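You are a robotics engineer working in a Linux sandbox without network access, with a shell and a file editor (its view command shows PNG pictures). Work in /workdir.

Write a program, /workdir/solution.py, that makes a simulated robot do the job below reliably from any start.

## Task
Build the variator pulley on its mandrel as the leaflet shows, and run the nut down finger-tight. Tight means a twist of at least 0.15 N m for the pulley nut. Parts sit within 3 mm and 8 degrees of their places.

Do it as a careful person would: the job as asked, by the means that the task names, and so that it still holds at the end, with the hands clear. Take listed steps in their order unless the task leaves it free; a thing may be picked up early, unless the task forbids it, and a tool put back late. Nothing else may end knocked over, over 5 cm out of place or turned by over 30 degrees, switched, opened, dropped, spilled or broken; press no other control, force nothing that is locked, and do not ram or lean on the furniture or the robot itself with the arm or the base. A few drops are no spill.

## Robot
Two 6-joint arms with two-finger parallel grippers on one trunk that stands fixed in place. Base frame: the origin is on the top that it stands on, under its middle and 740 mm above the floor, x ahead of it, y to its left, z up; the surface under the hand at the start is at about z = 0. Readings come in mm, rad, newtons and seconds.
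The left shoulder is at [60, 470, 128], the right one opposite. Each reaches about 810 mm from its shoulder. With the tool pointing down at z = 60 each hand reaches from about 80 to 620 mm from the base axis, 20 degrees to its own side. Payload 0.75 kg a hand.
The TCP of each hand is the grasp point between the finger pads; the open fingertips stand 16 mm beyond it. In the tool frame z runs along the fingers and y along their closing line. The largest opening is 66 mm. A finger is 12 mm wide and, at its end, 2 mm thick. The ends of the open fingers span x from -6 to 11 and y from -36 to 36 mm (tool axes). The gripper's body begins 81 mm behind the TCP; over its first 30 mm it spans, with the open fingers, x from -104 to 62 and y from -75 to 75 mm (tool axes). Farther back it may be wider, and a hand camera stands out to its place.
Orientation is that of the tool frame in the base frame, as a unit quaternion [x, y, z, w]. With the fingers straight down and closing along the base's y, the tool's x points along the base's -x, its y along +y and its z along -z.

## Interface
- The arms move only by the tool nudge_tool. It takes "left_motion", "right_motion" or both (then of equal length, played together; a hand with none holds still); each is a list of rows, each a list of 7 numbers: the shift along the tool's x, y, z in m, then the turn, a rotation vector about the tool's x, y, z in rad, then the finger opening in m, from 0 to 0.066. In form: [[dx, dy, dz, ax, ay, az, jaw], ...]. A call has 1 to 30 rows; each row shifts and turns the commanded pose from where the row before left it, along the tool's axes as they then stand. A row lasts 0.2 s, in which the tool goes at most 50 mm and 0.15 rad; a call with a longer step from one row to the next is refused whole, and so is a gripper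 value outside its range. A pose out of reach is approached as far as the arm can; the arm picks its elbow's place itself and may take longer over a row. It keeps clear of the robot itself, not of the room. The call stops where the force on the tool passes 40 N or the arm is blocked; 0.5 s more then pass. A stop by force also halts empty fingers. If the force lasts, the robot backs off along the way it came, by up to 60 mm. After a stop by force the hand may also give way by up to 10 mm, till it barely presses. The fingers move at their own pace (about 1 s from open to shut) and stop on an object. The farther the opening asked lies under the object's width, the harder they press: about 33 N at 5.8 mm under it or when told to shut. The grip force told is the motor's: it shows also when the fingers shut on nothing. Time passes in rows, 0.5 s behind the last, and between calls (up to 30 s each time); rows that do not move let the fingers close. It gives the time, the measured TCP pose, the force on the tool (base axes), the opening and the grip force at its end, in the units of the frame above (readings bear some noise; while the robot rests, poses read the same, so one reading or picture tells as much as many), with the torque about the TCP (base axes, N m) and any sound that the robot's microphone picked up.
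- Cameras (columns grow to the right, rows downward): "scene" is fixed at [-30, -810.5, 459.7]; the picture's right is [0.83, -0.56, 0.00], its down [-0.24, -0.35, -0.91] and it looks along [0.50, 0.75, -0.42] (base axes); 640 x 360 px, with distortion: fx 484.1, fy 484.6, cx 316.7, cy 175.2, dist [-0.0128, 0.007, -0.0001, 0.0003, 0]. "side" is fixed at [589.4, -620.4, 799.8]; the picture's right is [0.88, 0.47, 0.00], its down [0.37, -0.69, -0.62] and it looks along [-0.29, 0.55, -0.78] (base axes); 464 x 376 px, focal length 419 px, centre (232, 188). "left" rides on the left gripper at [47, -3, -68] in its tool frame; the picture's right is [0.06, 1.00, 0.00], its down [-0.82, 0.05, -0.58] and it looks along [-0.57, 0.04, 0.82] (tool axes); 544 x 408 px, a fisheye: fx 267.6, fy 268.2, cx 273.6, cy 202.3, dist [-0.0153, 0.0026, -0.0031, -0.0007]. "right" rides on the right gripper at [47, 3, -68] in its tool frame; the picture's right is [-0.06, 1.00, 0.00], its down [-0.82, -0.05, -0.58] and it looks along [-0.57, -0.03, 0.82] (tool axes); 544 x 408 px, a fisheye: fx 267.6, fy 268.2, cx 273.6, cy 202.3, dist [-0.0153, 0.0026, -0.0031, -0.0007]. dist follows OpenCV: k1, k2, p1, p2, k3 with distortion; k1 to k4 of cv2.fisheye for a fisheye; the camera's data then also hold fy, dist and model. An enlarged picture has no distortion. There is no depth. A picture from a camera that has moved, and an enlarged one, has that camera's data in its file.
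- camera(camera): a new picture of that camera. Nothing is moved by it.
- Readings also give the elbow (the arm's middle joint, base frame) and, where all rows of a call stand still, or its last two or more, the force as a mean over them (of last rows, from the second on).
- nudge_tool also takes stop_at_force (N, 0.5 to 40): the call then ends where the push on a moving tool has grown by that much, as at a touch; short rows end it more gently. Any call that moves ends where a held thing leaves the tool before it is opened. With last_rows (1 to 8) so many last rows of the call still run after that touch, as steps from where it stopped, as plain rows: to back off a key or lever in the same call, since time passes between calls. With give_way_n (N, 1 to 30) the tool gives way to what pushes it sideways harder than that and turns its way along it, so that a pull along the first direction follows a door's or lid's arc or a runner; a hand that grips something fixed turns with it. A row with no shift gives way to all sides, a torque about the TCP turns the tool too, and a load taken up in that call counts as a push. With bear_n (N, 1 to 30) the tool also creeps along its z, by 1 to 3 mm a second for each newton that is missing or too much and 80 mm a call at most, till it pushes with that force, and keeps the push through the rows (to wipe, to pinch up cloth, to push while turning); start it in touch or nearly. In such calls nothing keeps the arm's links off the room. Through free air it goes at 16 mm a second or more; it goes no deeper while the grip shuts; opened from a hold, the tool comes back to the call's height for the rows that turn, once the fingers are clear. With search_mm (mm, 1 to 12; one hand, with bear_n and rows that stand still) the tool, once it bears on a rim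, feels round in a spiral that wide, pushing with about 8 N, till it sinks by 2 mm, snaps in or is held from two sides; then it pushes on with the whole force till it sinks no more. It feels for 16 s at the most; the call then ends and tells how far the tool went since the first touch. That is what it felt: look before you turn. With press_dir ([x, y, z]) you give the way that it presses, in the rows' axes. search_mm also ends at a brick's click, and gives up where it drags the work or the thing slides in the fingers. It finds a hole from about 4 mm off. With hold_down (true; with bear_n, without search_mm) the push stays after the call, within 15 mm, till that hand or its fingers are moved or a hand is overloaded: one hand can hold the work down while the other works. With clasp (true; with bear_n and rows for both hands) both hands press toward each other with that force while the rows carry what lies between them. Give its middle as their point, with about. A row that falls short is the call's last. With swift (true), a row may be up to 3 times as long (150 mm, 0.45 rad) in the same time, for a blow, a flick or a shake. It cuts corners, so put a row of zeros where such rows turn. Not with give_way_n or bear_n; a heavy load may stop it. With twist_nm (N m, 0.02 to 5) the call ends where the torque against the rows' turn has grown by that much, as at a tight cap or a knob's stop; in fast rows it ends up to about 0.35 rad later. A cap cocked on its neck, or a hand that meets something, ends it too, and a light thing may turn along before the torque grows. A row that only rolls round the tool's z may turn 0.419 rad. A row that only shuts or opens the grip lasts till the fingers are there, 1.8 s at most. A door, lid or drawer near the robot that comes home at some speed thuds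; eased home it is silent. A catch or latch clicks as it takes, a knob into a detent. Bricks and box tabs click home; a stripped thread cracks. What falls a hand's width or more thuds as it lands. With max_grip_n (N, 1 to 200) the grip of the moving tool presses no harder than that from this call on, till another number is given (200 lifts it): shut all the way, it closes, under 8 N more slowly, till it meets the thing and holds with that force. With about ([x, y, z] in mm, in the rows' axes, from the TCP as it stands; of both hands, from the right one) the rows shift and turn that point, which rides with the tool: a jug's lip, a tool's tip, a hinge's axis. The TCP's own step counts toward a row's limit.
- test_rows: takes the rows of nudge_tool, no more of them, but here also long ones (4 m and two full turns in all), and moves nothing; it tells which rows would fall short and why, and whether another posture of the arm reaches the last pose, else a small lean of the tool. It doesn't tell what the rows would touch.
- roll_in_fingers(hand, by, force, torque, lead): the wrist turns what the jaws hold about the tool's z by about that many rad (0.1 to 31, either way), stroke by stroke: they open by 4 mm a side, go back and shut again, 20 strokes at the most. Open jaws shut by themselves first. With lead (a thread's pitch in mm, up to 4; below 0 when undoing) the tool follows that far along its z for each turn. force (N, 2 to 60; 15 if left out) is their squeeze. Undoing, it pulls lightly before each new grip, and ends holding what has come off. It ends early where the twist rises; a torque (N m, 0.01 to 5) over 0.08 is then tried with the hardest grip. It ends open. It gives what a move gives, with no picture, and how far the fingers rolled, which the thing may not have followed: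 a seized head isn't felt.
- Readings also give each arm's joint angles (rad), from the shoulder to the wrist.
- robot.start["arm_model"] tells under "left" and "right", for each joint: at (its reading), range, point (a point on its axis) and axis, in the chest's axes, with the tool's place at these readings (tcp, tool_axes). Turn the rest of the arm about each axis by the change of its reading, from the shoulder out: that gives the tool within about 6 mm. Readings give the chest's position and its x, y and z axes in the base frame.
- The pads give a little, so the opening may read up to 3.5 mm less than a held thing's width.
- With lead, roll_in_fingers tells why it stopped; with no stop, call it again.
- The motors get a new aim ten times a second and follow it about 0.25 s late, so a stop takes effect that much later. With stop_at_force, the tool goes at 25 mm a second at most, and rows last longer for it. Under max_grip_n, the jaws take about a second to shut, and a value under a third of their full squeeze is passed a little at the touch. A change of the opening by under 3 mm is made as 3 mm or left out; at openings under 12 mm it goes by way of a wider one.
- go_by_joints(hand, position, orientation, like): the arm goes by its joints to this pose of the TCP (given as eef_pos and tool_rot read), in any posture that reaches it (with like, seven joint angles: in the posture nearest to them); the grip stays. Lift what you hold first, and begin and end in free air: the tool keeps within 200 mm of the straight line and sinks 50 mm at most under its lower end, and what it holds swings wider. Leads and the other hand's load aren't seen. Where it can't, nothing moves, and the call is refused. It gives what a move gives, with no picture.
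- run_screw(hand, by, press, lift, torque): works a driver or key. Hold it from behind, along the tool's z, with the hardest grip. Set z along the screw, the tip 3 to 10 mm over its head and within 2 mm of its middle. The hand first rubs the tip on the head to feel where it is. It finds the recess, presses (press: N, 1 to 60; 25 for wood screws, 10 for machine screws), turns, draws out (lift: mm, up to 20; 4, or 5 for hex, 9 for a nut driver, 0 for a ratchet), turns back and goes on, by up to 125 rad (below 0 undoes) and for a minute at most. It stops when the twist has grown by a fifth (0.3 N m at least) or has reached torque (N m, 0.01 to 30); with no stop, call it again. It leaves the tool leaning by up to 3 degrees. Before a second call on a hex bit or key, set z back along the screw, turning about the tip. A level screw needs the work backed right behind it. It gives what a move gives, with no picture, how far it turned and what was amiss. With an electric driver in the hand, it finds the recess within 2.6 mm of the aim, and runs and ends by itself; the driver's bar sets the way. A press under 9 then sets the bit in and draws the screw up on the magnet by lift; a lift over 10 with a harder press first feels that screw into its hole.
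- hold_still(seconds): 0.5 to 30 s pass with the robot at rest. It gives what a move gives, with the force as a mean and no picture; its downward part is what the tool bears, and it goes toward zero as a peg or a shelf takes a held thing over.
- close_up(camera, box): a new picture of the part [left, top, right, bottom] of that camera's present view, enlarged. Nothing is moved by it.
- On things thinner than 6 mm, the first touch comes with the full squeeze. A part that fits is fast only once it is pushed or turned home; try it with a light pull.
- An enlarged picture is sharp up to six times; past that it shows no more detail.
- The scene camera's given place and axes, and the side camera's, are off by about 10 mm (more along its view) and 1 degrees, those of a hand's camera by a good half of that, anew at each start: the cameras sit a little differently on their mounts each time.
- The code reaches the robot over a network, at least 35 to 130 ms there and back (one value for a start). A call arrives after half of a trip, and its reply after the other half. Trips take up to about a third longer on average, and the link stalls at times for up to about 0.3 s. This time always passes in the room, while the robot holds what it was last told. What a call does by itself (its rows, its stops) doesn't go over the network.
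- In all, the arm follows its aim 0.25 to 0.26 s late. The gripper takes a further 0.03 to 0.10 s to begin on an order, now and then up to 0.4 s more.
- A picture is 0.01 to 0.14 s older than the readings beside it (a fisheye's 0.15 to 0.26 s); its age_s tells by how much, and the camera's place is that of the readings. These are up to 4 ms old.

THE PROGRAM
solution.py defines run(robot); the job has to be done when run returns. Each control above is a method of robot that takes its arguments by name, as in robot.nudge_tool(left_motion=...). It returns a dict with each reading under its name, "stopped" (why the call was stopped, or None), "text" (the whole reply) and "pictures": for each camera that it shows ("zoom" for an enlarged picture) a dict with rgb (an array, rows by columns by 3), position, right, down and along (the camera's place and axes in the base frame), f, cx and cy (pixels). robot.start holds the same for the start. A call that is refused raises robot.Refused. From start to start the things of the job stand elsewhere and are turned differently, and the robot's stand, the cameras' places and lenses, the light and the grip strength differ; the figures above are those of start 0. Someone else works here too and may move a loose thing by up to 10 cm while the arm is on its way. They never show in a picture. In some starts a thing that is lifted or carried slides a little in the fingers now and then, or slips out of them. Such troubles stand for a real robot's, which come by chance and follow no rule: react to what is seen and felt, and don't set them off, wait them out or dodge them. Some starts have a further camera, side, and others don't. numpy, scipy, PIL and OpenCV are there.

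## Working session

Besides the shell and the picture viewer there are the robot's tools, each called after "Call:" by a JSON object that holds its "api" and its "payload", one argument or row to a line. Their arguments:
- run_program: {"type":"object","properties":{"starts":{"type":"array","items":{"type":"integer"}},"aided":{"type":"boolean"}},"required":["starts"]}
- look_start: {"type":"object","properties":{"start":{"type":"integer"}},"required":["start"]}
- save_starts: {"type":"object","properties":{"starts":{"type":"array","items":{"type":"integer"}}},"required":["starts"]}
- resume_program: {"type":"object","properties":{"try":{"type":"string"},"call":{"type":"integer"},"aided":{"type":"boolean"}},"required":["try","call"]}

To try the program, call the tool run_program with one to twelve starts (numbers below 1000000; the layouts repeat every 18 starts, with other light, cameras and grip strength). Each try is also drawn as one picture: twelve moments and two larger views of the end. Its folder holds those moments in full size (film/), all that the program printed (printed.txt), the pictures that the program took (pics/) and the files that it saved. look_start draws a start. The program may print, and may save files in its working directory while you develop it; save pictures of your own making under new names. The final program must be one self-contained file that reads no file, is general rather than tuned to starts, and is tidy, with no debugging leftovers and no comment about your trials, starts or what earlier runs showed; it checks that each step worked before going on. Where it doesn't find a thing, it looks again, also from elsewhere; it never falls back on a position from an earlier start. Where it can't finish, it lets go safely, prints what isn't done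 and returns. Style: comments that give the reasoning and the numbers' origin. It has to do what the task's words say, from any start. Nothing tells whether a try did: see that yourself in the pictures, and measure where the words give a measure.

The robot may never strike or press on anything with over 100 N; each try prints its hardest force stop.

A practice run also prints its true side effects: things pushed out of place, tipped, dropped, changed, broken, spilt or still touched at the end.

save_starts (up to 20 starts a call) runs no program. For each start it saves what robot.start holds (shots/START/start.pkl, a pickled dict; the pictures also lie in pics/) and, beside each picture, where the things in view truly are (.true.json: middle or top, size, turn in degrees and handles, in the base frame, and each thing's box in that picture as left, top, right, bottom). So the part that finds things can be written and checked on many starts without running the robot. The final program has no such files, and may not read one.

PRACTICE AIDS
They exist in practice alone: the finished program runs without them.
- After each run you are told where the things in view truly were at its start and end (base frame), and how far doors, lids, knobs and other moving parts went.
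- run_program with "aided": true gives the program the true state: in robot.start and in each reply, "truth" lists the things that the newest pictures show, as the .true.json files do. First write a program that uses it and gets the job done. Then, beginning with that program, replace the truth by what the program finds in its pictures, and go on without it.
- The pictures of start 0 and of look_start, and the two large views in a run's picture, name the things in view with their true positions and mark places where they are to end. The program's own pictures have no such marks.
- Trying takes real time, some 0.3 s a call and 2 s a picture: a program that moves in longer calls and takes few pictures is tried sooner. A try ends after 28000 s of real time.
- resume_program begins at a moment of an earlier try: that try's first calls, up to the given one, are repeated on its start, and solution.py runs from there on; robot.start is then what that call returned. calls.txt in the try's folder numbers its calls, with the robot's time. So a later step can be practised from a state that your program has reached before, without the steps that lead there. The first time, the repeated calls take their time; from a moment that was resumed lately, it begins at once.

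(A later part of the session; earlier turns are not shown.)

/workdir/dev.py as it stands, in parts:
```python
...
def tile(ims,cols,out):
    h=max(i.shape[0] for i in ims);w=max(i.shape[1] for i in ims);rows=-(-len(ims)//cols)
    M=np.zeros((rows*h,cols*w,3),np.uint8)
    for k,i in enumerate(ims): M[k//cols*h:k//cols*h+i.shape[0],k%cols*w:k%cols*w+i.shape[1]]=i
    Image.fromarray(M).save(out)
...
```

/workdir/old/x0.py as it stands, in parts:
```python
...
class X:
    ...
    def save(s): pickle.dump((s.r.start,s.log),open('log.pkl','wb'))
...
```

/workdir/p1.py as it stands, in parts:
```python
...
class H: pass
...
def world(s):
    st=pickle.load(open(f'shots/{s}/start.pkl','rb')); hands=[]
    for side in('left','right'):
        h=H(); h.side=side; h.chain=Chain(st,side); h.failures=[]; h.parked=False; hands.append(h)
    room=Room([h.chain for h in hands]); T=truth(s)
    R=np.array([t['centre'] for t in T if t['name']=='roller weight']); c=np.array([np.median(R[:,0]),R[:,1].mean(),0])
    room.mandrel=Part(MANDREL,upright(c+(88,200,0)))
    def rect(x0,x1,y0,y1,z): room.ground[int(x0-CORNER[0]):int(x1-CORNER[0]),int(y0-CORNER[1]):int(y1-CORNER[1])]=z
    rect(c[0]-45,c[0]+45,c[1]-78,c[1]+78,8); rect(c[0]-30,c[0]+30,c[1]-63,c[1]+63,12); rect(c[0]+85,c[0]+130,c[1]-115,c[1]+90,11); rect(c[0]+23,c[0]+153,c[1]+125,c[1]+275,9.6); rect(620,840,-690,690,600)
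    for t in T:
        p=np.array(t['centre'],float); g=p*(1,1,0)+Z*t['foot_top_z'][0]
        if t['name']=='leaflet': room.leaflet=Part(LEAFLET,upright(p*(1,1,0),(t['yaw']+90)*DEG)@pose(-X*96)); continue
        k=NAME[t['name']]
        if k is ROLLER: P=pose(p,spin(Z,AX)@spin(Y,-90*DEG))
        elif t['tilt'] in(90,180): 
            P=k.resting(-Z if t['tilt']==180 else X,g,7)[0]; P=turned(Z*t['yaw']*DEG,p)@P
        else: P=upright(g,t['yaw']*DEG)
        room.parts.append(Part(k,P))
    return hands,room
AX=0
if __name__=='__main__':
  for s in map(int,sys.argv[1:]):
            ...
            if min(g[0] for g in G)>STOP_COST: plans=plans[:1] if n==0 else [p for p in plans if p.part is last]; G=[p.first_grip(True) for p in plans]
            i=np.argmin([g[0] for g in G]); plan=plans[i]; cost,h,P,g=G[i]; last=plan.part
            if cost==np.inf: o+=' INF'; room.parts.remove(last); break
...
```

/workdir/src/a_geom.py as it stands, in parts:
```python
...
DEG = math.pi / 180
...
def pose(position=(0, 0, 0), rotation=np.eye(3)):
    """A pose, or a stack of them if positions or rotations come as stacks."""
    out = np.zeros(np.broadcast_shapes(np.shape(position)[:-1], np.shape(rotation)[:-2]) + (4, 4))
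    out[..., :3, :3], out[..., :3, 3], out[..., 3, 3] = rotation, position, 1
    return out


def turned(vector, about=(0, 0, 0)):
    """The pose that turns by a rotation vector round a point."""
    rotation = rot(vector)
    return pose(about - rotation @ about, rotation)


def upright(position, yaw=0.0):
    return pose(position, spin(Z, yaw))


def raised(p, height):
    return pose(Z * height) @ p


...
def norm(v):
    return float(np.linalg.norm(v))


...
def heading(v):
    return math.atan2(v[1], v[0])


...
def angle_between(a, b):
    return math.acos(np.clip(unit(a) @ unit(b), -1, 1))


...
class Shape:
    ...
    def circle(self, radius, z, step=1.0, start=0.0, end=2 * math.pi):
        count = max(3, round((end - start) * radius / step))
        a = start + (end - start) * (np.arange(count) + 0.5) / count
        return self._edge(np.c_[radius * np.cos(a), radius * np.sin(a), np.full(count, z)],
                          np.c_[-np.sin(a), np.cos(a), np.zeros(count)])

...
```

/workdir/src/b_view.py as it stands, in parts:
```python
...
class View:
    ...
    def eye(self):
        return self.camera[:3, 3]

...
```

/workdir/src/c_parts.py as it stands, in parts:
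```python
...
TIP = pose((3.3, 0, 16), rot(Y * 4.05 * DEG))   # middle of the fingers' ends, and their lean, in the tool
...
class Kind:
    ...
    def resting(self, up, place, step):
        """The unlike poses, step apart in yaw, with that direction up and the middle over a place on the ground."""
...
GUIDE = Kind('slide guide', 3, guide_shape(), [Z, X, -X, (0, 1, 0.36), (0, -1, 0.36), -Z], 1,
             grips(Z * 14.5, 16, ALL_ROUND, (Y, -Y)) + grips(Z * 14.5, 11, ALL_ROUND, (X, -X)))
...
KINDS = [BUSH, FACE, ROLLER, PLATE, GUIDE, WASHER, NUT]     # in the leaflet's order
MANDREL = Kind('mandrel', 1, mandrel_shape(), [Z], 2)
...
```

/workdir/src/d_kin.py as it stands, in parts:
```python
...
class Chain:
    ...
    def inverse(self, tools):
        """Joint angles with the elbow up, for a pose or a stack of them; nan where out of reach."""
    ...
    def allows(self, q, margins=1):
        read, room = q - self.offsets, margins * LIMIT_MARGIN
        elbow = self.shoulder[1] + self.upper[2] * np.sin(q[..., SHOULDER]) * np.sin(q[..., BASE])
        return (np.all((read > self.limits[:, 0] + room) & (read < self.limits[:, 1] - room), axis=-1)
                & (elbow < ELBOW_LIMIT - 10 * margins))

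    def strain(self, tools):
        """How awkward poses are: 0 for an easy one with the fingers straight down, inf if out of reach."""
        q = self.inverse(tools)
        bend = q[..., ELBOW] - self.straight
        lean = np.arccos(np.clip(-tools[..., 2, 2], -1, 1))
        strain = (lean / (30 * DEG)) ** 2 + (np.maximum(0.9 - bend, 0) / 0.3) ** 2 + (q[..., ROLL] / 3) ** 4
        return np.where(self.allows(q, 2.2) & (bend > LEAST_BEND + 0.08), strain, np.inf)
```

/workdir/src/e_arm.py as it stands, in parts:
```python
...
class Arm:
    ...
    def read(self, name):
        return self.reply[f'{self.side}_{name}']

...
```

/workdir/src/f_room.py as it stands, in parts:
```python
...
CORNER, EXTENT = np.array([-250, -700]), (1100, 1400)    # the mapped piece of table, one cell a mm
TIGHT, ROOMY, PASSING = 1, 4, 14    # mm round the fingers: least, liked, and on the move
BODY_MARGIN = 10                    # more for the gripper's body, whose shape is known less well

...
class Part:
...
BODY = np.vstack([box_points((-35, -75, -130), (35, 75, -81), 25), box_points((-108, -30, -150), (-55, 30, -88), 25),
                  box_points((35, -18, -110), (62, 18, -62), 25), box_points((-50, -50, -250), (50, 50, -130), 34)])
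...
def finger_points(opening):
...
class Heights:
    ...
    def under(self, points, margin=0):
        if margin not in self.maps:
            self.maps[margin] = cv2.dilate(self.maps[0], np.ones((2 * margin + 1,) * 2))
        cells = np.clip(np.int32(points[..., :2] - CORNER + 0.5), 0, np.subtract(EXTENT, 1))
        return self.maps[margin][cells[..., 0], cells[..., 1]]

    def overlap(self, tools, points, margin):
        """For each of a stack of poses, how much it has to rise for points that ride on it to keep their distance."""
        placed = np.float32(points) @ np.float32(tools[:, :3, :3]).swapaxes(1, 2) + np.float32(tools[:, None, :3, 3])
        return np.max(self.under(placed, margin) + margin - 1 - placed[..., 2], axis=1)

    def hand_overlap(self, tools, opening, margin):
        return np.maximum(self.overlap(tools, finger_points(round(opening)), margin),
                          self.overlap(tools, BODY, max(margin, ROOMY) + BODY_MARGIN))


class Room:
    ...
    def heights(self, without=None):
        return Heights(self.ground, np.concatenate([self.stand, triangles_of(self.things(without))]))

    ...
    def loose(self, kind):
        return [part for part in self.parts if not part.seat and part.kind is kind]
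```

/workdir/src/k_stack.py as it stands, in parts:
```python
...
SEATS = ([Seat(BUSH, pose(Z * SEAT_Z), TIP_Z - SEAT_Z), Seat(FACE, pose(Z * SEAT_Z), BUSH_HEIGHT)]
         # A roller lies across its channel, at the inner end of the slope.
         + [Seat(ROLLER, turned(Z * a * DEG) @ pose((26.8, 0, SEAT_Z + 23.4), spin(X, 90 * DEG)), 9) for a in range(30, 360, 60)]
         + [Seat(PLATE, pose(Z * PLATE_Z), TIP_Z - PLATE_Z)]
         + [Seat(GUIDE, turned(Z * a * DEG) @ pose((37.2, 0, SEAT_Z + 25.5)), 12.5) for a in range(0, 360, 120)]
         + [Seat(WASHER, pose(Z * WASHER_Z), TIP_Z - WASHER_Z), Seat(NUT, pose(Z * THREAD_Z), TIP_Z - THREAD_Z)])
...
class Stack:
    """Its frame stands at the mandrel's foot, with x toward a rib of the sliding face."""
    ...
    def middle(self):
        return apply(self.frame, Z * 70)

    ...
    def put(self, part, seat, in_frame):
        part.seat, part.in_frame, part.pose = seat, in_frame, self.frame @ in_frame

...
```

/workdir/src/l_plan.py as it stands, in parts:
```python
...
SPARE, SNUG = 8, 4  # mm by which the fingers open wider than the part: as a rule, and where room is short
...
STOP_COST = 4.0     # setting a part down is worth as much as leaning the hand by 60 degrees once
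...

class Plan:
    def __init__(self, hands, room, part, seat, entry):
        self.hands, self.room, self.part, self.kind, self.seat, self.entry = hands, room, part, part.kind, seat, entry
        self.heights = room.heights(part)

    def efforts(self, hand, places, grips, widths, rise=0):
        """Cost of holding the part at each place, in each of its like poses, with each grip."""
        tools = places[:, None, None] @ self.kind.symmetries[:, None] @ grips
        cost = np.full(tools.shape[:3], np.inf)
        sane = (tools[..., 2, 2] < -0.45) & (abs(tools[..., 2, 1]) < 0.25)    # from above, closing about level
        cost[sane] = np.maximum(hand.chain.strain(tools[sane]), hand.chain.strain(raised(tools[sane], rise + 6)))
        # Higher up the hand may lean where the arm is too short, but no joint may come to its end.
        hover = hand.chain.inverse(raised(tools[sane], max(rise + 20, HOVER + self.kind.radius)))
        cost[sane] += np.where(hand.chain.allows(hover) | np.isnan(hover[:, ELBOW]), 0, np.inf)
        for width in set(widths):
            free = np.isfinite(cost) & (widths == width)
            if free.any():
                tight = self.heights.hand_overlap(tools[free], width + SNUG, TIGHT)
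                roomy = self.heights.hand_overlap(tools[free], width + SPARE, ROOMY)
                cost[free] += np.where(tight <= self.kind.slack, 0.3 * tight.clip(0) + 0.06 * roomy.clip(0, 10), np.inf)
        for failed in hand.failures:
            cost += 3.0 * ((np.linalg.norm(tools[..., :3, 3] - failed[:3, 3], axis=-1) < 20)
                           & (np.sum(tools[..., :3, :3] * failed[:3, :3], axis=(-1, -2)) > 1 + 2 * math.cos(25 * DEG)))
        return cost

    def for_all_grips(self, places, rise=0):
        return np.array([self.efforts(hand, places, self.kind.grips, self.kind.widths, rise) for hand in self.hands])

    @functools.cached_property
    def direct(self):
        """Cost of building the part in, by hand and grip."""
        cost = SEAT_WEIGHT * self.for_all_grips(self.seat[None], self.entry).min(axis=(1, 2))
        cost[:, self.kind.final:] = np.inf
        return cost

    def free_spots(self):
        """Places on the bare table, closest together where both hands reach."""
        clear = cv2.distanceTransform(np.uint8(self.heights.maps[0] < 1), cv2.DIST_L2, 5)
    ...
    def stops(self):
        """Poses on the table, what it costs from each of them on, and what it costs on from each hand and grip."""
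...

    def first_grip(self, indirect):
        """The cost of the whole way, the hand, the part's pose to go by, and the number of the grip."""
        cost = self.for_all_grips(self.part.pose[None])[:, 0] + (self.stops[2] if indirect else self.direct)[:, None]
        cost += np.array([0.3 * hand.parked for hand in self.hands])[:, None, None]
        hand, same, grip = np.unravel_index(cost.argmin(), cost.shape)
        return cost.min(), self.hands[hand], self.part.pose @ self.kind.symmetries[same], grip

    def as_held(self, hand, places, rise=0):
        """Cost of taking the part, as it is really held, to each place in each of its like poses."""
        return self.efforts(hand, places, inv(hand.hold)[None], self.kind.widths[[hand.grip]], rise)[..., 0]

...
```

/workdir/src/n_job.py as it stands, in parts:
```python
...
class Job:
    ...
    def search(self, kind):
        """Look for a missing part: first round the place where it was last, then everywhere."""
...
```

```bash
cd /workdir && export OMP_NUM_THREADS=1; grep "examine" runs/023_start12/out.txt | tail -3 | cut -c1-250; ls runs/023_start12/pics | tail -8; cat > p3.py <<'EOF'
from p1 import *
def why(hands,room,part,seat,stack):
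    plan=Plan(hands,room,part,stack.frame@seat.pose,seat.entry); k=part.kind
    tools=part.pose@k.grips; H=plan.heights
    for h in hands:
        sane=(tools[:,2,2]<-.45)&(abs(tools[:,2,1])<.25); st=h.chain.strain(tools)
        ok=sane&np.isfinite(st); print(' ',h.side,'sane',sane.sum(),'reach',ok.sum(),'direct',np.isfinite(plan.direct[hands.index(h)]).sum())
        rows=[]
        for g in np.nonzero(ok)[0]:
            f=H.overlap(tools[g:g+1],finger_points(round(k.widths[g]+SNUG)),TIGHT)[0]; b=H.overlap(tools[g:g+1],BODY,14)[0]; b2=H.overlap(tools[g:g+1],BODY,6)[0]
            hv=h.chain.inverse(raised(tools[g],39)); 
            rows.append((max(f-k.slack,b),'g%d w%d lean %.0f st %.1f fing %.1f body %.0f/%.0f hov %d'%(g,k.widths[g],angle_between(tools[g][:3,2],-Z)/DEG,st[g],f,b,b2,h.chain.allows(hv))))
        for r in sorted(rows)[:4]: print('     ',r[1])
    return plan
if __name__=='__main__':
  for s,xy in ((1,(348,52)),(1,(131,-215)),(3,(122,-200)),(7,(106,79)),(10,(109,5)),(12,(367,57))):
    hands,room=world(s); stack=Stack(room)
    for seat in SEATS[:9]: stack.put(room.loose(seat.kind)[0],seat,seat.pose)
    part=min(room.loose(GUIDE),key=lambda p:norm(p.middle[:2]-xy)); print(s,xy); plan=why(hands,room,part,SEATS[9],stack); print('  cost',plan.first_grip(True)[0])
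EOF
python p3.py
```

```text
examine [366.  62.   0.] 26 [('slide guide', 0.74, 89), ('slide guide', 0.74, 89), ('slide guide', 0.59, 60)]
examine [370.  60.   0.] 24 [('slide guide', 0.7, 87), ('slide guide', 0.7, 87), ('slide guide', 0.57, 57)]
examine [366.  60.   0.] 26 [('slide guide', 0.74, 90), ('slide guide', 0.74, 90), ('slide guide', 0.6, 62)]
643_right.json
643_right.png
645_right.json
645_right.png
647_right.json
647_right.png
650_zoom.json
650_zoom.png
1 (348, 52)
  left sane 52 reach 37 direct 3
      g0 w16 lean 0 st 0.0 fing -5.1 body -7/-15 hov 1
      g108 w11 lean 0 st 0.5 fing -5.1 body -7/-40 hov 1
      g36 w16 lean 0 st 0.3 fing -5.1 body -7/-40 hov 1
      g72 w11 lean 0 st 0.0 fing -5.1 body -7/-15 hov 1
  right sane 52 reach 7 direct 32
      g71 w16 lean 10 st 0.6 fing -5.0 body -0/-8 hov 1
      g70 w16 lean 20 st 0.4 fing -4.1 body 11/2 hov 1
      g69 w16 lean 30 st 1.0 fing -3.3 body 41/14 hov 1
      g68 w16 lean 40 st 1.8 fing 28.3 body 55/47 hov 1
  cost inf
1 (131, -215)
  left sane 52 reach 0 direct 3
  right sane 52 reach 21 direct 32
      g18 w16 lean 0 st 0.0 fing -14.1 body -80/-88 hov 1
      g90 w11 lean 0 st 0.1 fing -14.1 body -80/-88 hov 1
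      g125 w11 lean 10 st 0.2 fing -14.0 body -68/-76 hov 1
      g17 w16 lean 10 st 0.1 fing -14.0 body -68/-76 hov 1
  cost 0.876970214010353
3 (122, -200)
  left sane 52 reach 0 direct 11
  right sane 52 reach 16 direct 25
      g89 w11 lean 10 st 0.3 fing -14.0 body -68/-76 hov 1
      g127 w11 lean 10 st 0.1 fing -13.3 body -77/-92 hov 1
      g52 w16 lean 20 st 0.4 fing -13.1 body -55/-63 hov 1
      g88 w11 lean 20 st 0.7 fing -13.1 body -55/-63 hov 1
  cost 2.2361677959506614
7 (106, 79)
  left sane 52 reach 10 direct 24
      g20 w16 lean 20 st 0.5 fing -12.4 body 21/13 hov 1
      g52 w16 lean 20 st 0.5 fing -13.1 body 28/-6 hov 1
      g51 w16 lean 30 st 1.2 fing -12.3 body 43/14 hov 1
      g21 w16 lean 30 st 1.0 fing -11.7 body 46/38 hov 1
  right sane 52 reach 4 direct 16
      g121 w11 lean 50 st 2.9 fing -10.9 body 43/17 hov 1
      g95 w11 lean 50 st 2.8 fing -10.4 body 48/21 hov 1
      g96 w11 lean 60 st 4.0 fing -10.0 body 55/47 hov 1
      g120 w11 lean 60 st 4.3 fing -10.3 body 60/11 hov 1
  cost inf
10 (109, 5)
  left sane 52 reach 9 direct 24
      g56 w16 lean 20 st 0.5 fing -12.4 body 21/13 hov 1
      g15 w16 lean 30 st 1.2 fing -12.3 body 22/-30 hov 1
      g14 w16 lean 40 st 2.0 fing -11.5 body 40/14 hov 1
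      g57 w16 lean 30 st 1.0 fing -11.7 body 46/38 hov 1
  right sane 52 reach 8 direct 16
      g15 w16 lean 30 st 1.3 fing -12.3 body 22/-30 hov 1
      g14 w16 lean 40 st 2.1 fing -11.5 body 40/14 hov 1
      g57 w16 lean 30 st 1.0 fing -11.7 body 46/38 hov 1
      g13 w16 lean 50 st 3.1 fing -10.9 body 60/37 hov 1
  cost inf
12 (367, 57)
  left sane 26 reach 9 direct 20
      g45 w16 lean 0 st 0.0 fing 48.4 body 28/4 hov 1
      g46 w16 lean 10 st 0.4 fing 47.7 body 47/28 hov 1
      g44 w16 lean 10 st 0.1 fing 57.1 body 19/7 hov 1
      g43 w16 lean 20 st 0.4 fing 59.7 body 27/5 hov 1
  right sane 26 reach 10 direct 24
      g25 w16 lean 20 st 1.5 fing 47.6 body 66/37 hov 1
      g47 w16 lean 20 st 1.5 fing 46.1 body 76/57 hov 1
      g24 w16 lean 30 st 1.3 fing 46.1 body 89/60 hov 1
      g48 w16 lean 30 st 1.3 fing 38.8 body 112/83 hov 1
  cost inf
```

```bash
cd /workdir && export OMP_NUM_THREADS=1; python - <<'EOF'
def sub(f,a,b,n=1):
    s=open(f).read(); assert s.count(a)>=1,(f,a); open(f,'w').write(s.replace(a,b,n))
f='src/f_room.py'
sub(f,"""            self.maps[margin] = cv2.dilate(self.maps[0], np.ones((2 * margin + 1,) * 2))
""","""            corner = round(0.55 * margin - 0.1)       # a square and a diamond make an octagon
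            square = cv2.dilate(self.maps[0], np.ones((2 * (margin - corner) + 1,) * 2))
            self.maps[margin] = cv2.dilate(square, cv2.getStructuringElement(cv2.MORPH_CROSS, (3, 3)), iterations=corner)
""")
sub(f,"self.overlap(tools, BODY, max(margin, ROOMY) + BODY_MARGIN))","self.overlap(tools, BODY, max(margin, ROOMY) + BODY_MARGIN) - BODY_MARGIN / 2)")
sub(f,"BODY_MARGIN = 10                    # more for the gripper's body, whose shape is known less well","BODY_MARGIN = 10                    # more beside the gripper's body, whose shape is known less well; half of it below")
f='src/l_plan.py'
sub(f,"(abs(tools[..., 2, 1]) < 0.25)","(abs(tools[..., 2, 1]) < 0.3)")
s=open(f).read()
a=s.index("    def for_all_grips("); b=s.index("    @functools.cached_property\n    def direct")
s=s[:a]+'''    def for_all_grips(self, places, rise=0, skew=SQUARE):
        grips, widths = self.kind.grips @ skew.turn, self.kind.widths + skew.wider
        return np.array([self.efforts(hand, places, grips, widths, rise) for hand in self.hands])

'''+s[b:]
a=s.index("    def first_grip("); b=s.index("    def as_held(")
s=s[:a]+'''    def first_grip(self, indirect, skew=SQUARE):
        """The cheapest way to begin, straight to the seat or by way of the table."""
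        cost = self.for_all_grips(self.part.pose[None], skew=skew)[:, 0] + (self.stops[2] if indirect else self.direct)[:, None]
        cost += np.array([0.3 * hand.parked for hand in self.hands])[:, None, None]
        hand, same, grip = np.unravel_index(cost.argmin(), cost.shape)
        return Pick(cost.min() + skew.cost, self, self.hands[hand], self.part.pose @ self.kind.symmetries[same], grip, skew)

'''+s[b:]
s=s.replace('''

class Plan:''','''
# Where no grip has room, the fingers come askew, round their own line or leaning sideways, and open wider.
Skew = collections.namedtuple('Skew', 'turn wider cost')
SQUARE = Skew(np.eye(4), 0, 0)
SKEWS = [Skew(turned(X * lean * DEG, TIP[:3, 3]) @ turned(TIP[:3, 2] * yaw * DEG, TIP[:3, 3]),
              round(abs(lean) / 5 + min(abs(yaw), 25) / 5), 2 + abs(lean) / 5 + abs(yaw) / 15)
         for lean in (0, -15, 15) for yaw in (0, -15, 15, -30, 30) if lean or yaw]
# The cost of the whole way, the part's pose to go by, and the number of the grip.
Pick = collections.namedtuple('Pick', 'cost plan hand placement grip skew')


class Plan:''')
open(f,'w').write(s)
sub('p1.py',"""            i=np.argmin([g[0] for g in G]); plan=plans[i]; cost,h,P,g=G[i]; last=plan.part""","""            if min(g[0] for g in G)>3*STOP_COST: G+=[p.first_grip(True,k) for p in plans for k in SKEWS]
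            cost,plan,h,P,g,sk=min(G,key=lambda g:g[0]); last=plan.part; o+='~%.0f'%sk.cost if sk.cost else ''""")
sub('p3.py',"print('  cost',plan.first_grip(True)[0])","print('  cost',plan.first_grip(True)[0],[round(float(plan.first_grip(True,k)[0]),1) for k in SKEWS])")
sub('p3.py',"for r in sorted(rows)[:4]","for r in sorted(rows)[:1]")
EOF
python p3.py
```

```text
1 (348, 52)
  left sane 52 reach 37 direct 4
      g0 w16 lean 0 st 0.0 fing -5.1 body -7/-15 hov 1
  right sane 52 reach 7 direct 32
      g71 w16 lean 10 st 0.6 fing -5.0 body -0/-8 hov 1
  cost 17.783117618695258 [21.0, 21.0, 25.6, 25.5, 26.9, 24.2, 24.1, 29.0, 28.9, 26.9, 24.1, 24.3, 28.8, 29.0]
1 (131, -215)
  left sane 52 reach 0 direct 4
  right sane 52 reach 21 direct 32
      g18 w16 lean 0 st 0.0 fing -14.1 body -80/-88 hov 1
  cost 0.876970214010353 [4.0, 3.8, 5.1, 4.8, 5.6, 6.7, 6.5, 7.8, 7.5, 6.2, 6.9, 7.1, 7.7, 8.1]
3 (122, -200)
  left sane 52 reach 0 direct 12
  right sane 52 reach 16 direct 25
      g89 w11 lean 10 st 0.3 fing -14.0 body -68/-76 hov 1
  cost 2.2361677959506614 [3.7, 5.2, 4.7, 8.8, 6.0, 7.0, 7.0, 8.1, 7.9, 7.6, 8.4, 11.5, 9.3, 12.4]
7 (106, 79)
  left sane 52 reach 10 direct 25
      g20 w16 lean 20 st 0.5 fing -12.4 body 21/13 hov 1
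  right sane 52 reach 4 direct 16
      g95 w11 lean 50 st 2.8 fing -10.4 body 30/21 hov 1
  cost inf [8.5, inf, inf, inf, 11.8, inf, inf, inf, inf, inf, 9.4, inf, inf, inf]
10 (109, 5)
  left sane 52 reach 9 direct 26
      g15 w16 lean 30 st 1.2 fing -12.3 body 1/-32 hov 1
  right sane 52 reach 8 direct 16
      g15 w16 lean 30 st 1.3 fing -12.3 body 1/-32 hov 1
  cost 4.593135090214967 [inf, inf, inf, inf, 10.4, 11.5, 11.5, 12.5, inf, 9.8, 11.6, 11.7, 13.6, inf]
12 (367, 57)
  left sane 26 reach 9 direct 21
      g45 w16 lean 0 st 0.0 fing 48.4 body 28/4 hov 1
  right sane 26 reach 10 direct 24
      g25 w16 lean 20 st 1.5 fing 47.6 body 66/37 hov 1
  cost inf [inf, inf, inf, inf, inf, inf, inf, inf, inf, inf, inf, inf, inf, inf]
```

```bash
cd /workdir && python - <<'EOF'
from PIL import Image
a=Image.open('runs/023_start12/pics/650_zoom.png').convert('RGB'); b=Image.open('runs/023_start12/pics/647_right.png').convert('RGB')
M=Image.new('RGB',(a.width+b.width,max(a.height,b.height))); M.paste(a,(0,0)); M.paste(b,(a.width,0)); M.save('v/a.png')
EOF
```

```text
(no output)
```

View /workdir/v/a.png

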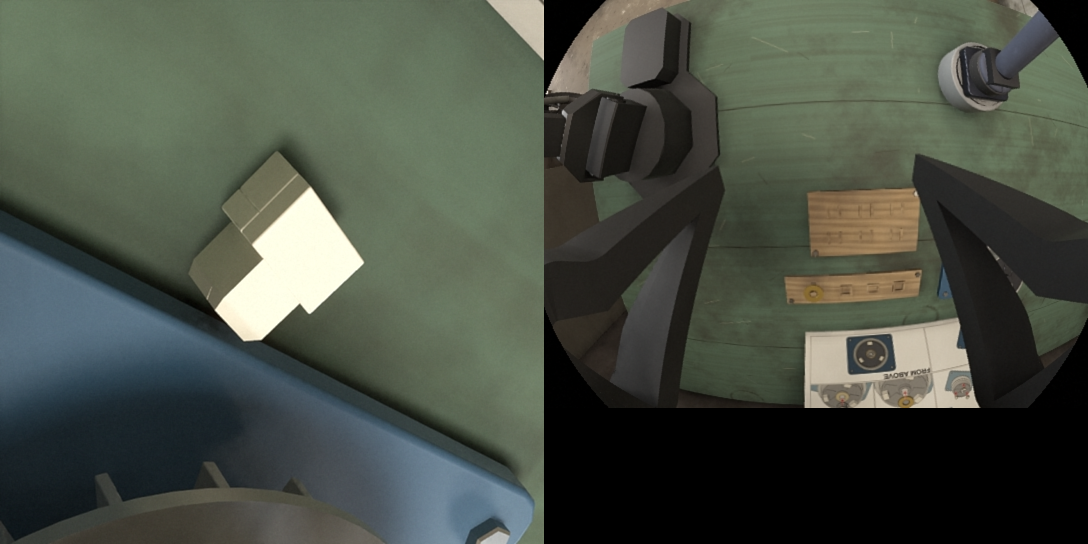

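```bash
cd /workdir && export OMP_NUM_THREADS=1; python - <<'EOF'
def sub(f,a,b,n=1):
    s=open(f).read(); assert s.count(a)>=1,(f,a); open(f,'w').write(s.replace(a,b,n))
sub('p1.py',"room.mandrel=Part(MANDREL,upright(c+(88,200,0)))","c=np.round((c-(10,-15,0))/50)*50+(10,-15,0) if s!=0 else np.array([310,-315,0.]); c[0]=(np.round((np.mean(R[:,0])-10)/50))*50+10; m=c+(80,205,0); room.mandrel=Part(MANDREL,upright(m))")
sub('p1.py',"rect(c[0]+23,c[0]+153,c[1]+125,c[1]+275,9.6)","rect(m[0]-65,m[0]+65,m[1]-75,m[1]+75,9.6)")
sub('p1.py',"P=turned(Z*t['yaw']*DEG,p)@P","P=turned(Z*(t['yaw']+90)*DEG,p)@P")
EOF
cat > t.py <<'EOF'
from p3 import *
for s in range(18): print(world(s)[1].mandrel.pose[:2,3],end=' ')
for yaw in (28,-28):
  for up in (X,-X):
    hands,room=world(12); stack=Stack(room)
    part=min(room.loose(GUIDE),key=lambda p:norm(p.middle[:2]-(367,57)))
    P=GUIDE.resting(up,np.array([367.,57,0]),7)[0]; P=turned(Z*(yaw*DEG-heading(P[:3,2])),(367,57,0))@P; part.pose=P
    print(yaw,up,'early',Plan(hands,room,part,stack.frame@SEATS[9].pose,12).first_grip(True)[0])
    for seat in SEATS[:9]: stack.put(room.loose(seat.kind)[0],seat,seat.pose)
    plan=why(hands,room,part,SEATS[9],stack);print('  cost',plan.first_grip(True)[0],[round(float(plan.first_grip(True,k)[0]),1) for k in SKEWS])
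EOF
python t.py
```

```text
[ 390. -110.] [390. -60.] [390.  40.] [390. -10.] [240. -60.] [340.  40.] [290.  90.] [240.  90.] [ 290. -110.] [390.  40.] [240.  90.] [390. -60.] [290.  40.] [290. -60.] [390. -60.] [340.  90.] [340.  40.] [290. -60.] 28 [1. 0. 0.] early 13.553837159868614
  left sane 26 reach 24 direct 22
      g27 w16 lean 0 st 0.1 fing -1.0 body 5/-3 hov 1
  right sane 26 reach 11 direct 22
      g28 w16 lean 10 st 2.3 fing 19.5 body 20/9 hov 1
  cost 14.396499149353193 [inf, 16.9, inf, 18.5, inf, inf, inf, inf, inf, inf, inf, inf, inf, inf]
28 [-1. -0. -0.] early 13.565745520267177
  left sane 26 reach 24 direct 22
      g63 w16 lean 0 st 0.1 fing -1.0 body 5/-3 hov 1
  right sane 26 reach 11 direct 22
      g64 w16 lean 10 st 2.3 fing 19.5 body 20/9 hov 1
  cost 14.327799202865785 [inf, 16.8, inf, 18.5, inf, inf, inf, inf, inf, inf, inf, inf, inf, inf]
-28 [1. 0. 0.] early inf
  left sane 26 reach 13 direct 22
      g44 w16 lean 10 st 0.1 fing 29.1 body 25/15 hov 1
  right sane 26 reach 0 direct 22
  cost inf [inf, inf, 18.3, inf, inf, inf, inf, inf, inf, inf, inf, inf, inf, inf]
-28 [-1. -0. -0.] early inf
  left sane 26 reach 13 direct 22
      g8 w16 lean 10 st 0.1 fing 29.1 body 25/15 hov 1
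  right sane 26 reach 0 direct 22
  cost inf [inf, inf, 18.2, inf, inf, inf, inf, inf, inf, inf, inf, inf, inf, inf]
```

```bash
cd /workdir && export OMP_NUM_THREADS=1; cat > p4.py <<'EOF'
from p1 import *
import sys
rng=np.random.default_rng(int(sys.argv[1])); ims=[]
for s in map(int,sys.argv[3:]):
    kind={k.name.split()[-1]:k for k in KINDS}[sys.argv[2]]
    hands,room=world(s); stack=Stack(room); i0=[x.kind for x in SEATS].index(kind)
    for seat in SEATS[:i0]: stack.put(room.loose(seat.kind)[0],seat,seat.pose)
    part=room.loose(kind)[0]; room.parts=[p for p in room.parts if p.seat or p is part]
    plan=Plan(hands,room,part,stack.frame@SEATS[i0].pose,SEATS[i0].entry); plan.stops
    clear=cv2.distanceTransform(np.uint8(plan.heights.maps[0]<1),cv2.DIST_L2,5)
    im=cv2.cvtColor(np.uint8(255-np.clip(plan.heights.maps[0],0,100)*1.5-40*(plan.heights.maps[0]>1)),cv2.COLOR_GRAY2RGB); n=collections.Counter()
    while sum(n.values())<260:
        p=np.r_[rng.uniform((-20,-420),(560,420)),0]; c=tuple(np.int32(p[:2]-CORNER))
        if clear[c]<kind.radius or (clear[c]>70 and rng.random()<.75 and p[0]>120): continue
        lying=rng.random()<.3 and len(kind.rests)>1
        part.pose=turned(Z*rng.uniform(0,7),p)@kind.resting(kind.rests[1 if lying else 0],p,7)[0]
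        t=0 if plan.first_grip(True).cost<np.inf else 1 if any(plan.first_grip(True,k).cost<np.inf for k in SKEWS) else 2
        n[t]+=1; cv2.circle(im,c[::-1],7,[(0,170,0),(0,0,255),(255,0,0)][t],2 if lying else -1)
    print(s,n,flush=True); ims.append(cv2.resize(im[150:880,200:1200][::-1,::-1],None,fx=.6,fy=.6,interpolation=cv2.INTER_AREA))
tile(ims,2,'v/p4_%s.png'%sys.argv[1])
EOF
(python p4.py 1 guide 7 12 > v/p1.txt 2>&1 &); timeout 570 python p4.py 2 guide 2 8; sleep 5; cat v/p1.txt; python -c "
from PIL import Image
a,b=Image.open('v/p4_1.png'),Image.open('v/p4_2.png'); M=Image.new('RGB',(a.width,a.height*2)); M.paste(a,(0,0)); M.paste(b,(0,a.height)); M.save('v/a.png')"
```

```text
2 Counter({0: 234, 1: 20, 2: 6})
8 Counter({0: 226, 1: 23, 2: 11})
7 Counter({0: 218, 1: 28, 2: 14})
12 Counter({0: 217, 1: 35, 2: 8})
```

View /workdir/v/a.png

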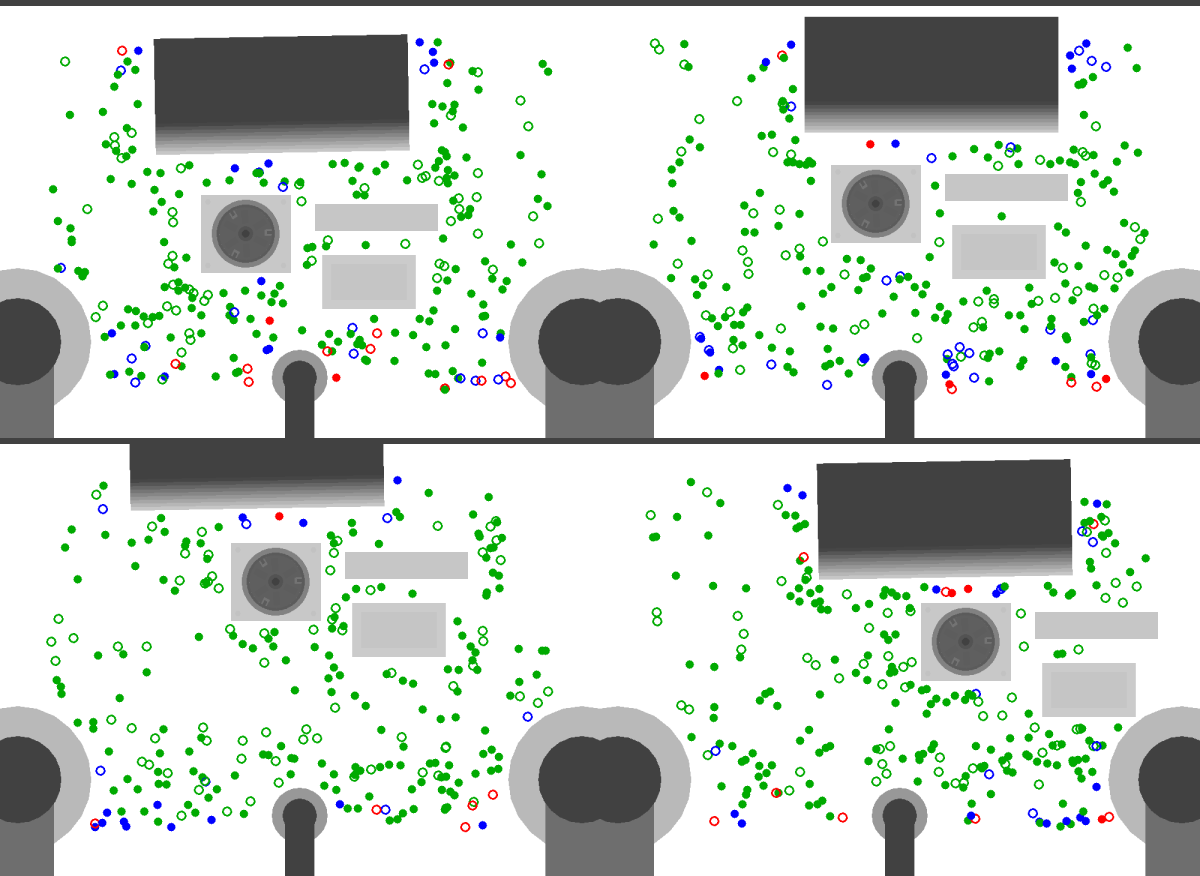

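```bash
cd /workdir && grep -B50 "SETBACK it stuck" runs/023_start9/out.txt | grep -A1 "hold\|hover" | grep -v "^--" | cut -c1-100;  grep -B40 "SETBACK it stuck" runs/023_start13/out.txt | grep -A1 "hold" | grep -v "^--" | cut -c1-100; cat mont.py
```

```text
  hover 0.81 303 [ 0.42  0.79  0.13 -0.16  0.3  -0.17]
    [k049]
  hold 0.78 238 [-0.02  0.16  0.   -0.22  0.25 -0.13] 23.0
    [k050]
  hold 0.57 104 [ 0.09  0.01  0.33  0.43 -0.05  3.56] 22.4
    [k052]
  hover 0.8 101 [ 0.35 -1.27 -1.19 -0.78  0.2  -0.67]
    [k061]
  hold 0.72 81 [-0.26  0.17 -0.13 -0.11  1.6   0.42] 15.4
    [k062]
  hold 0.66 51 [-0.61  0.37  3.75 -1.64 -0.79 -0.84] 15.1
    [k064]
  hold 0.84 90 [-0.6  -0.3   0.28  0.62 -0.3  -0.48] 9.8
    [k062]
  hold 0.7 59 [ 2.04  0.19  0.94 -0.33  3.85  0.74] 9.8
    [k064]
  hold 0.72 63 [-0.29  0.13  2.13 -0.04 -1.42 -0.15] 9.8
    [k065]
  hold 0.69 63 [-1.38 -0.73  1.5   0.85 -1.52 -0.41] 15.1
    [k067]
  hold 0.69 61 [ 0.12  0.   -0.24  0.26 -0.04  0.27] 15.1
    [k069]
import sys
from PIL import Image, ImageDraw
def mont(files,out,cols=2,scale=1.0,label=True):
    ims=[Image.open(f).convert('RGB') for f in files]
    ims=[i.resize((int(i.width*scale),int(i.height*scale)),Image.LANCZOS) for i in ims]
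    w=max(i.width for i in ims);h=max(i.height for i in ims)
    rows=(len(ims)+cols-1)//cols
    M=Image.new('RGB',(w*cols,h*rows))
    for k,i in enumerate(ims):
        if label: ImageDraw.Draw(i).text((3,3),'/'.join(files[k].split('/')[-3:]),fill=(255,255,0))
        M.paste(i,((k%cols)*w,(k//cols)*h))
    M.save(out)
if __name__=='__main__':
    mont(sys.argv[4:],sys.argv[1],int(sys.argv[2]),float(sys.argv[3]))
```

```bash
cd /workdir && python mont.py v/a.png 3 0.55 runs/023_start9/k050* runs/023_start9/k052* runs/023_start9/k064* runs/023_start9/k062* runs/023_start13/k062* runs/023_start13/k064*
```

```text
(no output)
```

View /workdir/v/a.png

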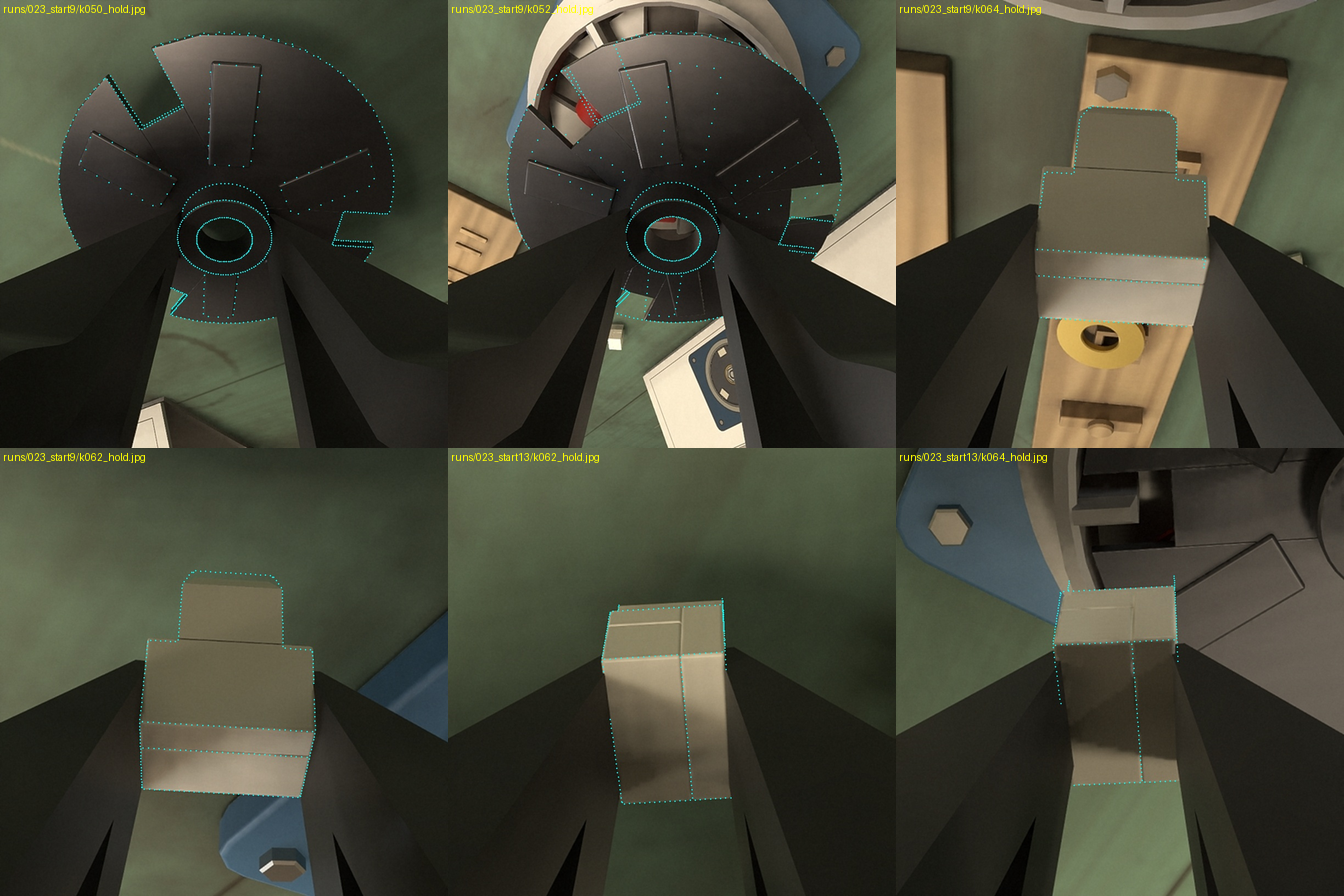

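```bash
cd /workdir && cat > s5.py <<'EOF'
import sys,glob,re,numpy as np
np.set_printoptions(precision=1,suppress=True,linewidth=200)
for pat in sys.argv[1:]:
  for d in sorted(glob.glob('runs/'+pat)):
    kind=None;n=0;out=[]
    for l in open(d+'/out.txt'):
        if l.startswith('choose'): kind=l.split()[1:3]; kind=kind[0] if kind[1][0].isdigit() else kind[1]; n=0
        if l.startswith('  hold'):
            n+=1; v=np.array(re.search(r'\[(.*)\]',l).group(1).split(),float); m=float(l.split()[1])
            if (np.abs(v[:3]).max()>1.8 or np.abs(v[3:]).max()>4 or m<.62): out.append('%s#%d %.2f %s'%(kind,n,m,v))
    print(d[5:],'; '.join(out))
EOF
python s5.py '018*' '023*'; grep -B12 -A14 "SETBACK the left hand was" runs/023_start12/out.txt | grep -v "\[k" | cut -c1-160
```

```text
018_start1 guide#1 0.81 [ 0.4 -0.1  4.3  2.4  9.3  1.5]; guide#1 0.68 [ 2.1 -0.1  0.1  2.  19.1  0.9]; guide#2 0.65 [ -1.7  -0.1   0.4   0.7 -14.7  -0.3]; washer#2 0.67 [ 0.2  0.   3.4  0.3  0.5 -0. ]; nut#1 0.69 [ 0.8  0.1  1.5 -0.   4.5  0.2]
018_start2 guide#1 0.62 [-1.4  0.1  1.8 -0.2  0.  -0.4]
018_start3 roller#1 0.64 [ 1.5 -0.3 -2.9  0.3  0.  -0.1]; roller#2 0.80 [-0.9  0.1  2.7 -0.2  0.  -0.3]
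018_start4 washer#2 0.61 [-0.2 -0.1  0.3  2.2 -8.8  0.1]
018_start5 guide#1 0.58 [-1.8 -0.4  2.6  0.2 -1.   0.1]; guide#2 0.70 [ 1.3  0.3 -1.9 -0.5  0.5 -0.1]; nut#1 0.61 [ 0.2 -0.2  0.5  0.1  0.6  0.5]
018_start6 guide#1 0.70 [-1.2  0.6  2.2 -1.3 -1.1 -0.2]; guide#2 0.66 [ 2.2 -0.6 -1.9  1.6  3.1  1. ]
023_start10 guide#2 0.76 [ 1.6  0.2 -0.3 -0.7  4.8 -0.3]
023_start11 
023_start12 
023_start13 guide#2 0.70 [ 2.   0.2  0.9 -0.3  3.9  0.7]; guide#3 0.72 [-0.3  0.1  2.1 -0.  -1.4 -0.1]; guide#2 0.73 [-0.3 -0.   2.2  0.1 -2.   0.2]; washer#1 0.66 [ 0.4 -0.1  0.1 -0.1  8.7  0. ]; nut#1 0.61 [ 0.1 -0.2 -0.6  0.4 -3.6 -0.1]
023_start8 roller#1 0.65 [ 2.1 -0.3 -4.1  0.3  0.   0.2]; roller#2 0.83 [-1.5  0.2  4.1 -0.4 -0.  -0.2]; guide#1 0.69 [-1.3 -0.2  2.4  0.  -2.3  0. ]; washer#2 0.55 [-0.2 -0.1  0.2  1.6 -9.1  0.1]
023_start9 plate#2 0.57 [ 0.1  0.   0.3  0.4 -0.1  3.6]; plate#3 0.55 [-0.   0.1 -0.2 -0.1  0.6  0.7]; guide#2 0.66 [-0.6  0.4  3.8 -1.6 -0.8 -0.8]; guide#3 0.62 [ 1.4 -0.3 -0.8  0.6  5.3 -0.1]; guide#2 0.73 [-1.3 -0.2  0.1  0.6 -4.3  0.4]; guide#2 0.58 [ 0.2 -0.1 -0.1 -0.1 -1.  -0.3]
examine [ 44. 328.   0.] 22 [('steel bush', 0.81, 177), ('steel bush', 0.39, -5), ('steel bush', 0.34, -23)]
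survey 246.4 [('sliding face', array([169.68, 255.3 ,  19.29])), ('ramp plate', array([343.27, 385.51,   4.27])), ('roller', array([ 231.76, -208.2 ,   17.11]))
choose steel bush 3.6 left 12 [ 45.66 325.75  16.47] 246.4
  hover 0.85 131 [-0.4  -0.07  0.48  0.29  0.12 -0.  ]
   creep 41.2 0.37
   creep 18.0 0.69
   creep 7.2 0.06
   creep 2.2 0.36
   sink 1.2 [0.08 0.09 1.27] [1.9, -2.5, 4.0]
   sink -0.3 [-0.16  0.75  0.14] [0.8, -1.5, 4.4]
  grip 18.6 32.7 [-0.17  0.71 -0.53]
SETBACK the left hand was stopped: stopped in row 4 (left hand): the held thing left the tool; the commanded pose is now the measured one
search steel bush [ 51.78 319.52  66.14]
examine [ 38. 328.   0.] 24 [('steel bush', 0.81, 174), ('steel bush', 0.38, -9), ('steel bush', 0.27, -52)]
choose steel bush 6.6 left 12 [ 43.8  323.18  16.71] 271.5
  hover 0.84 130 [-0.55 -0.11  0.23  0.21  0.21 -0.  ]
   creep 38.5 1.39
   creep 17.0 0.53
   creep 7.5 0.16
   creep 3.3 0.99
   sink 2.3 [ 0.41 -0.87  2.36] [-0.2, -1.0, 4.4]
   sink 0.0 [ 0.45 -0.62  0.43] [0.0, -1.1, 5.1]
  grip 18.9 33.1 [ 0.34 -0.4  -0.2 ]
  hold 0.85 141 [ 0.03  0.23 -0.05 -0.09  0.04 -0.05] 18.9
```

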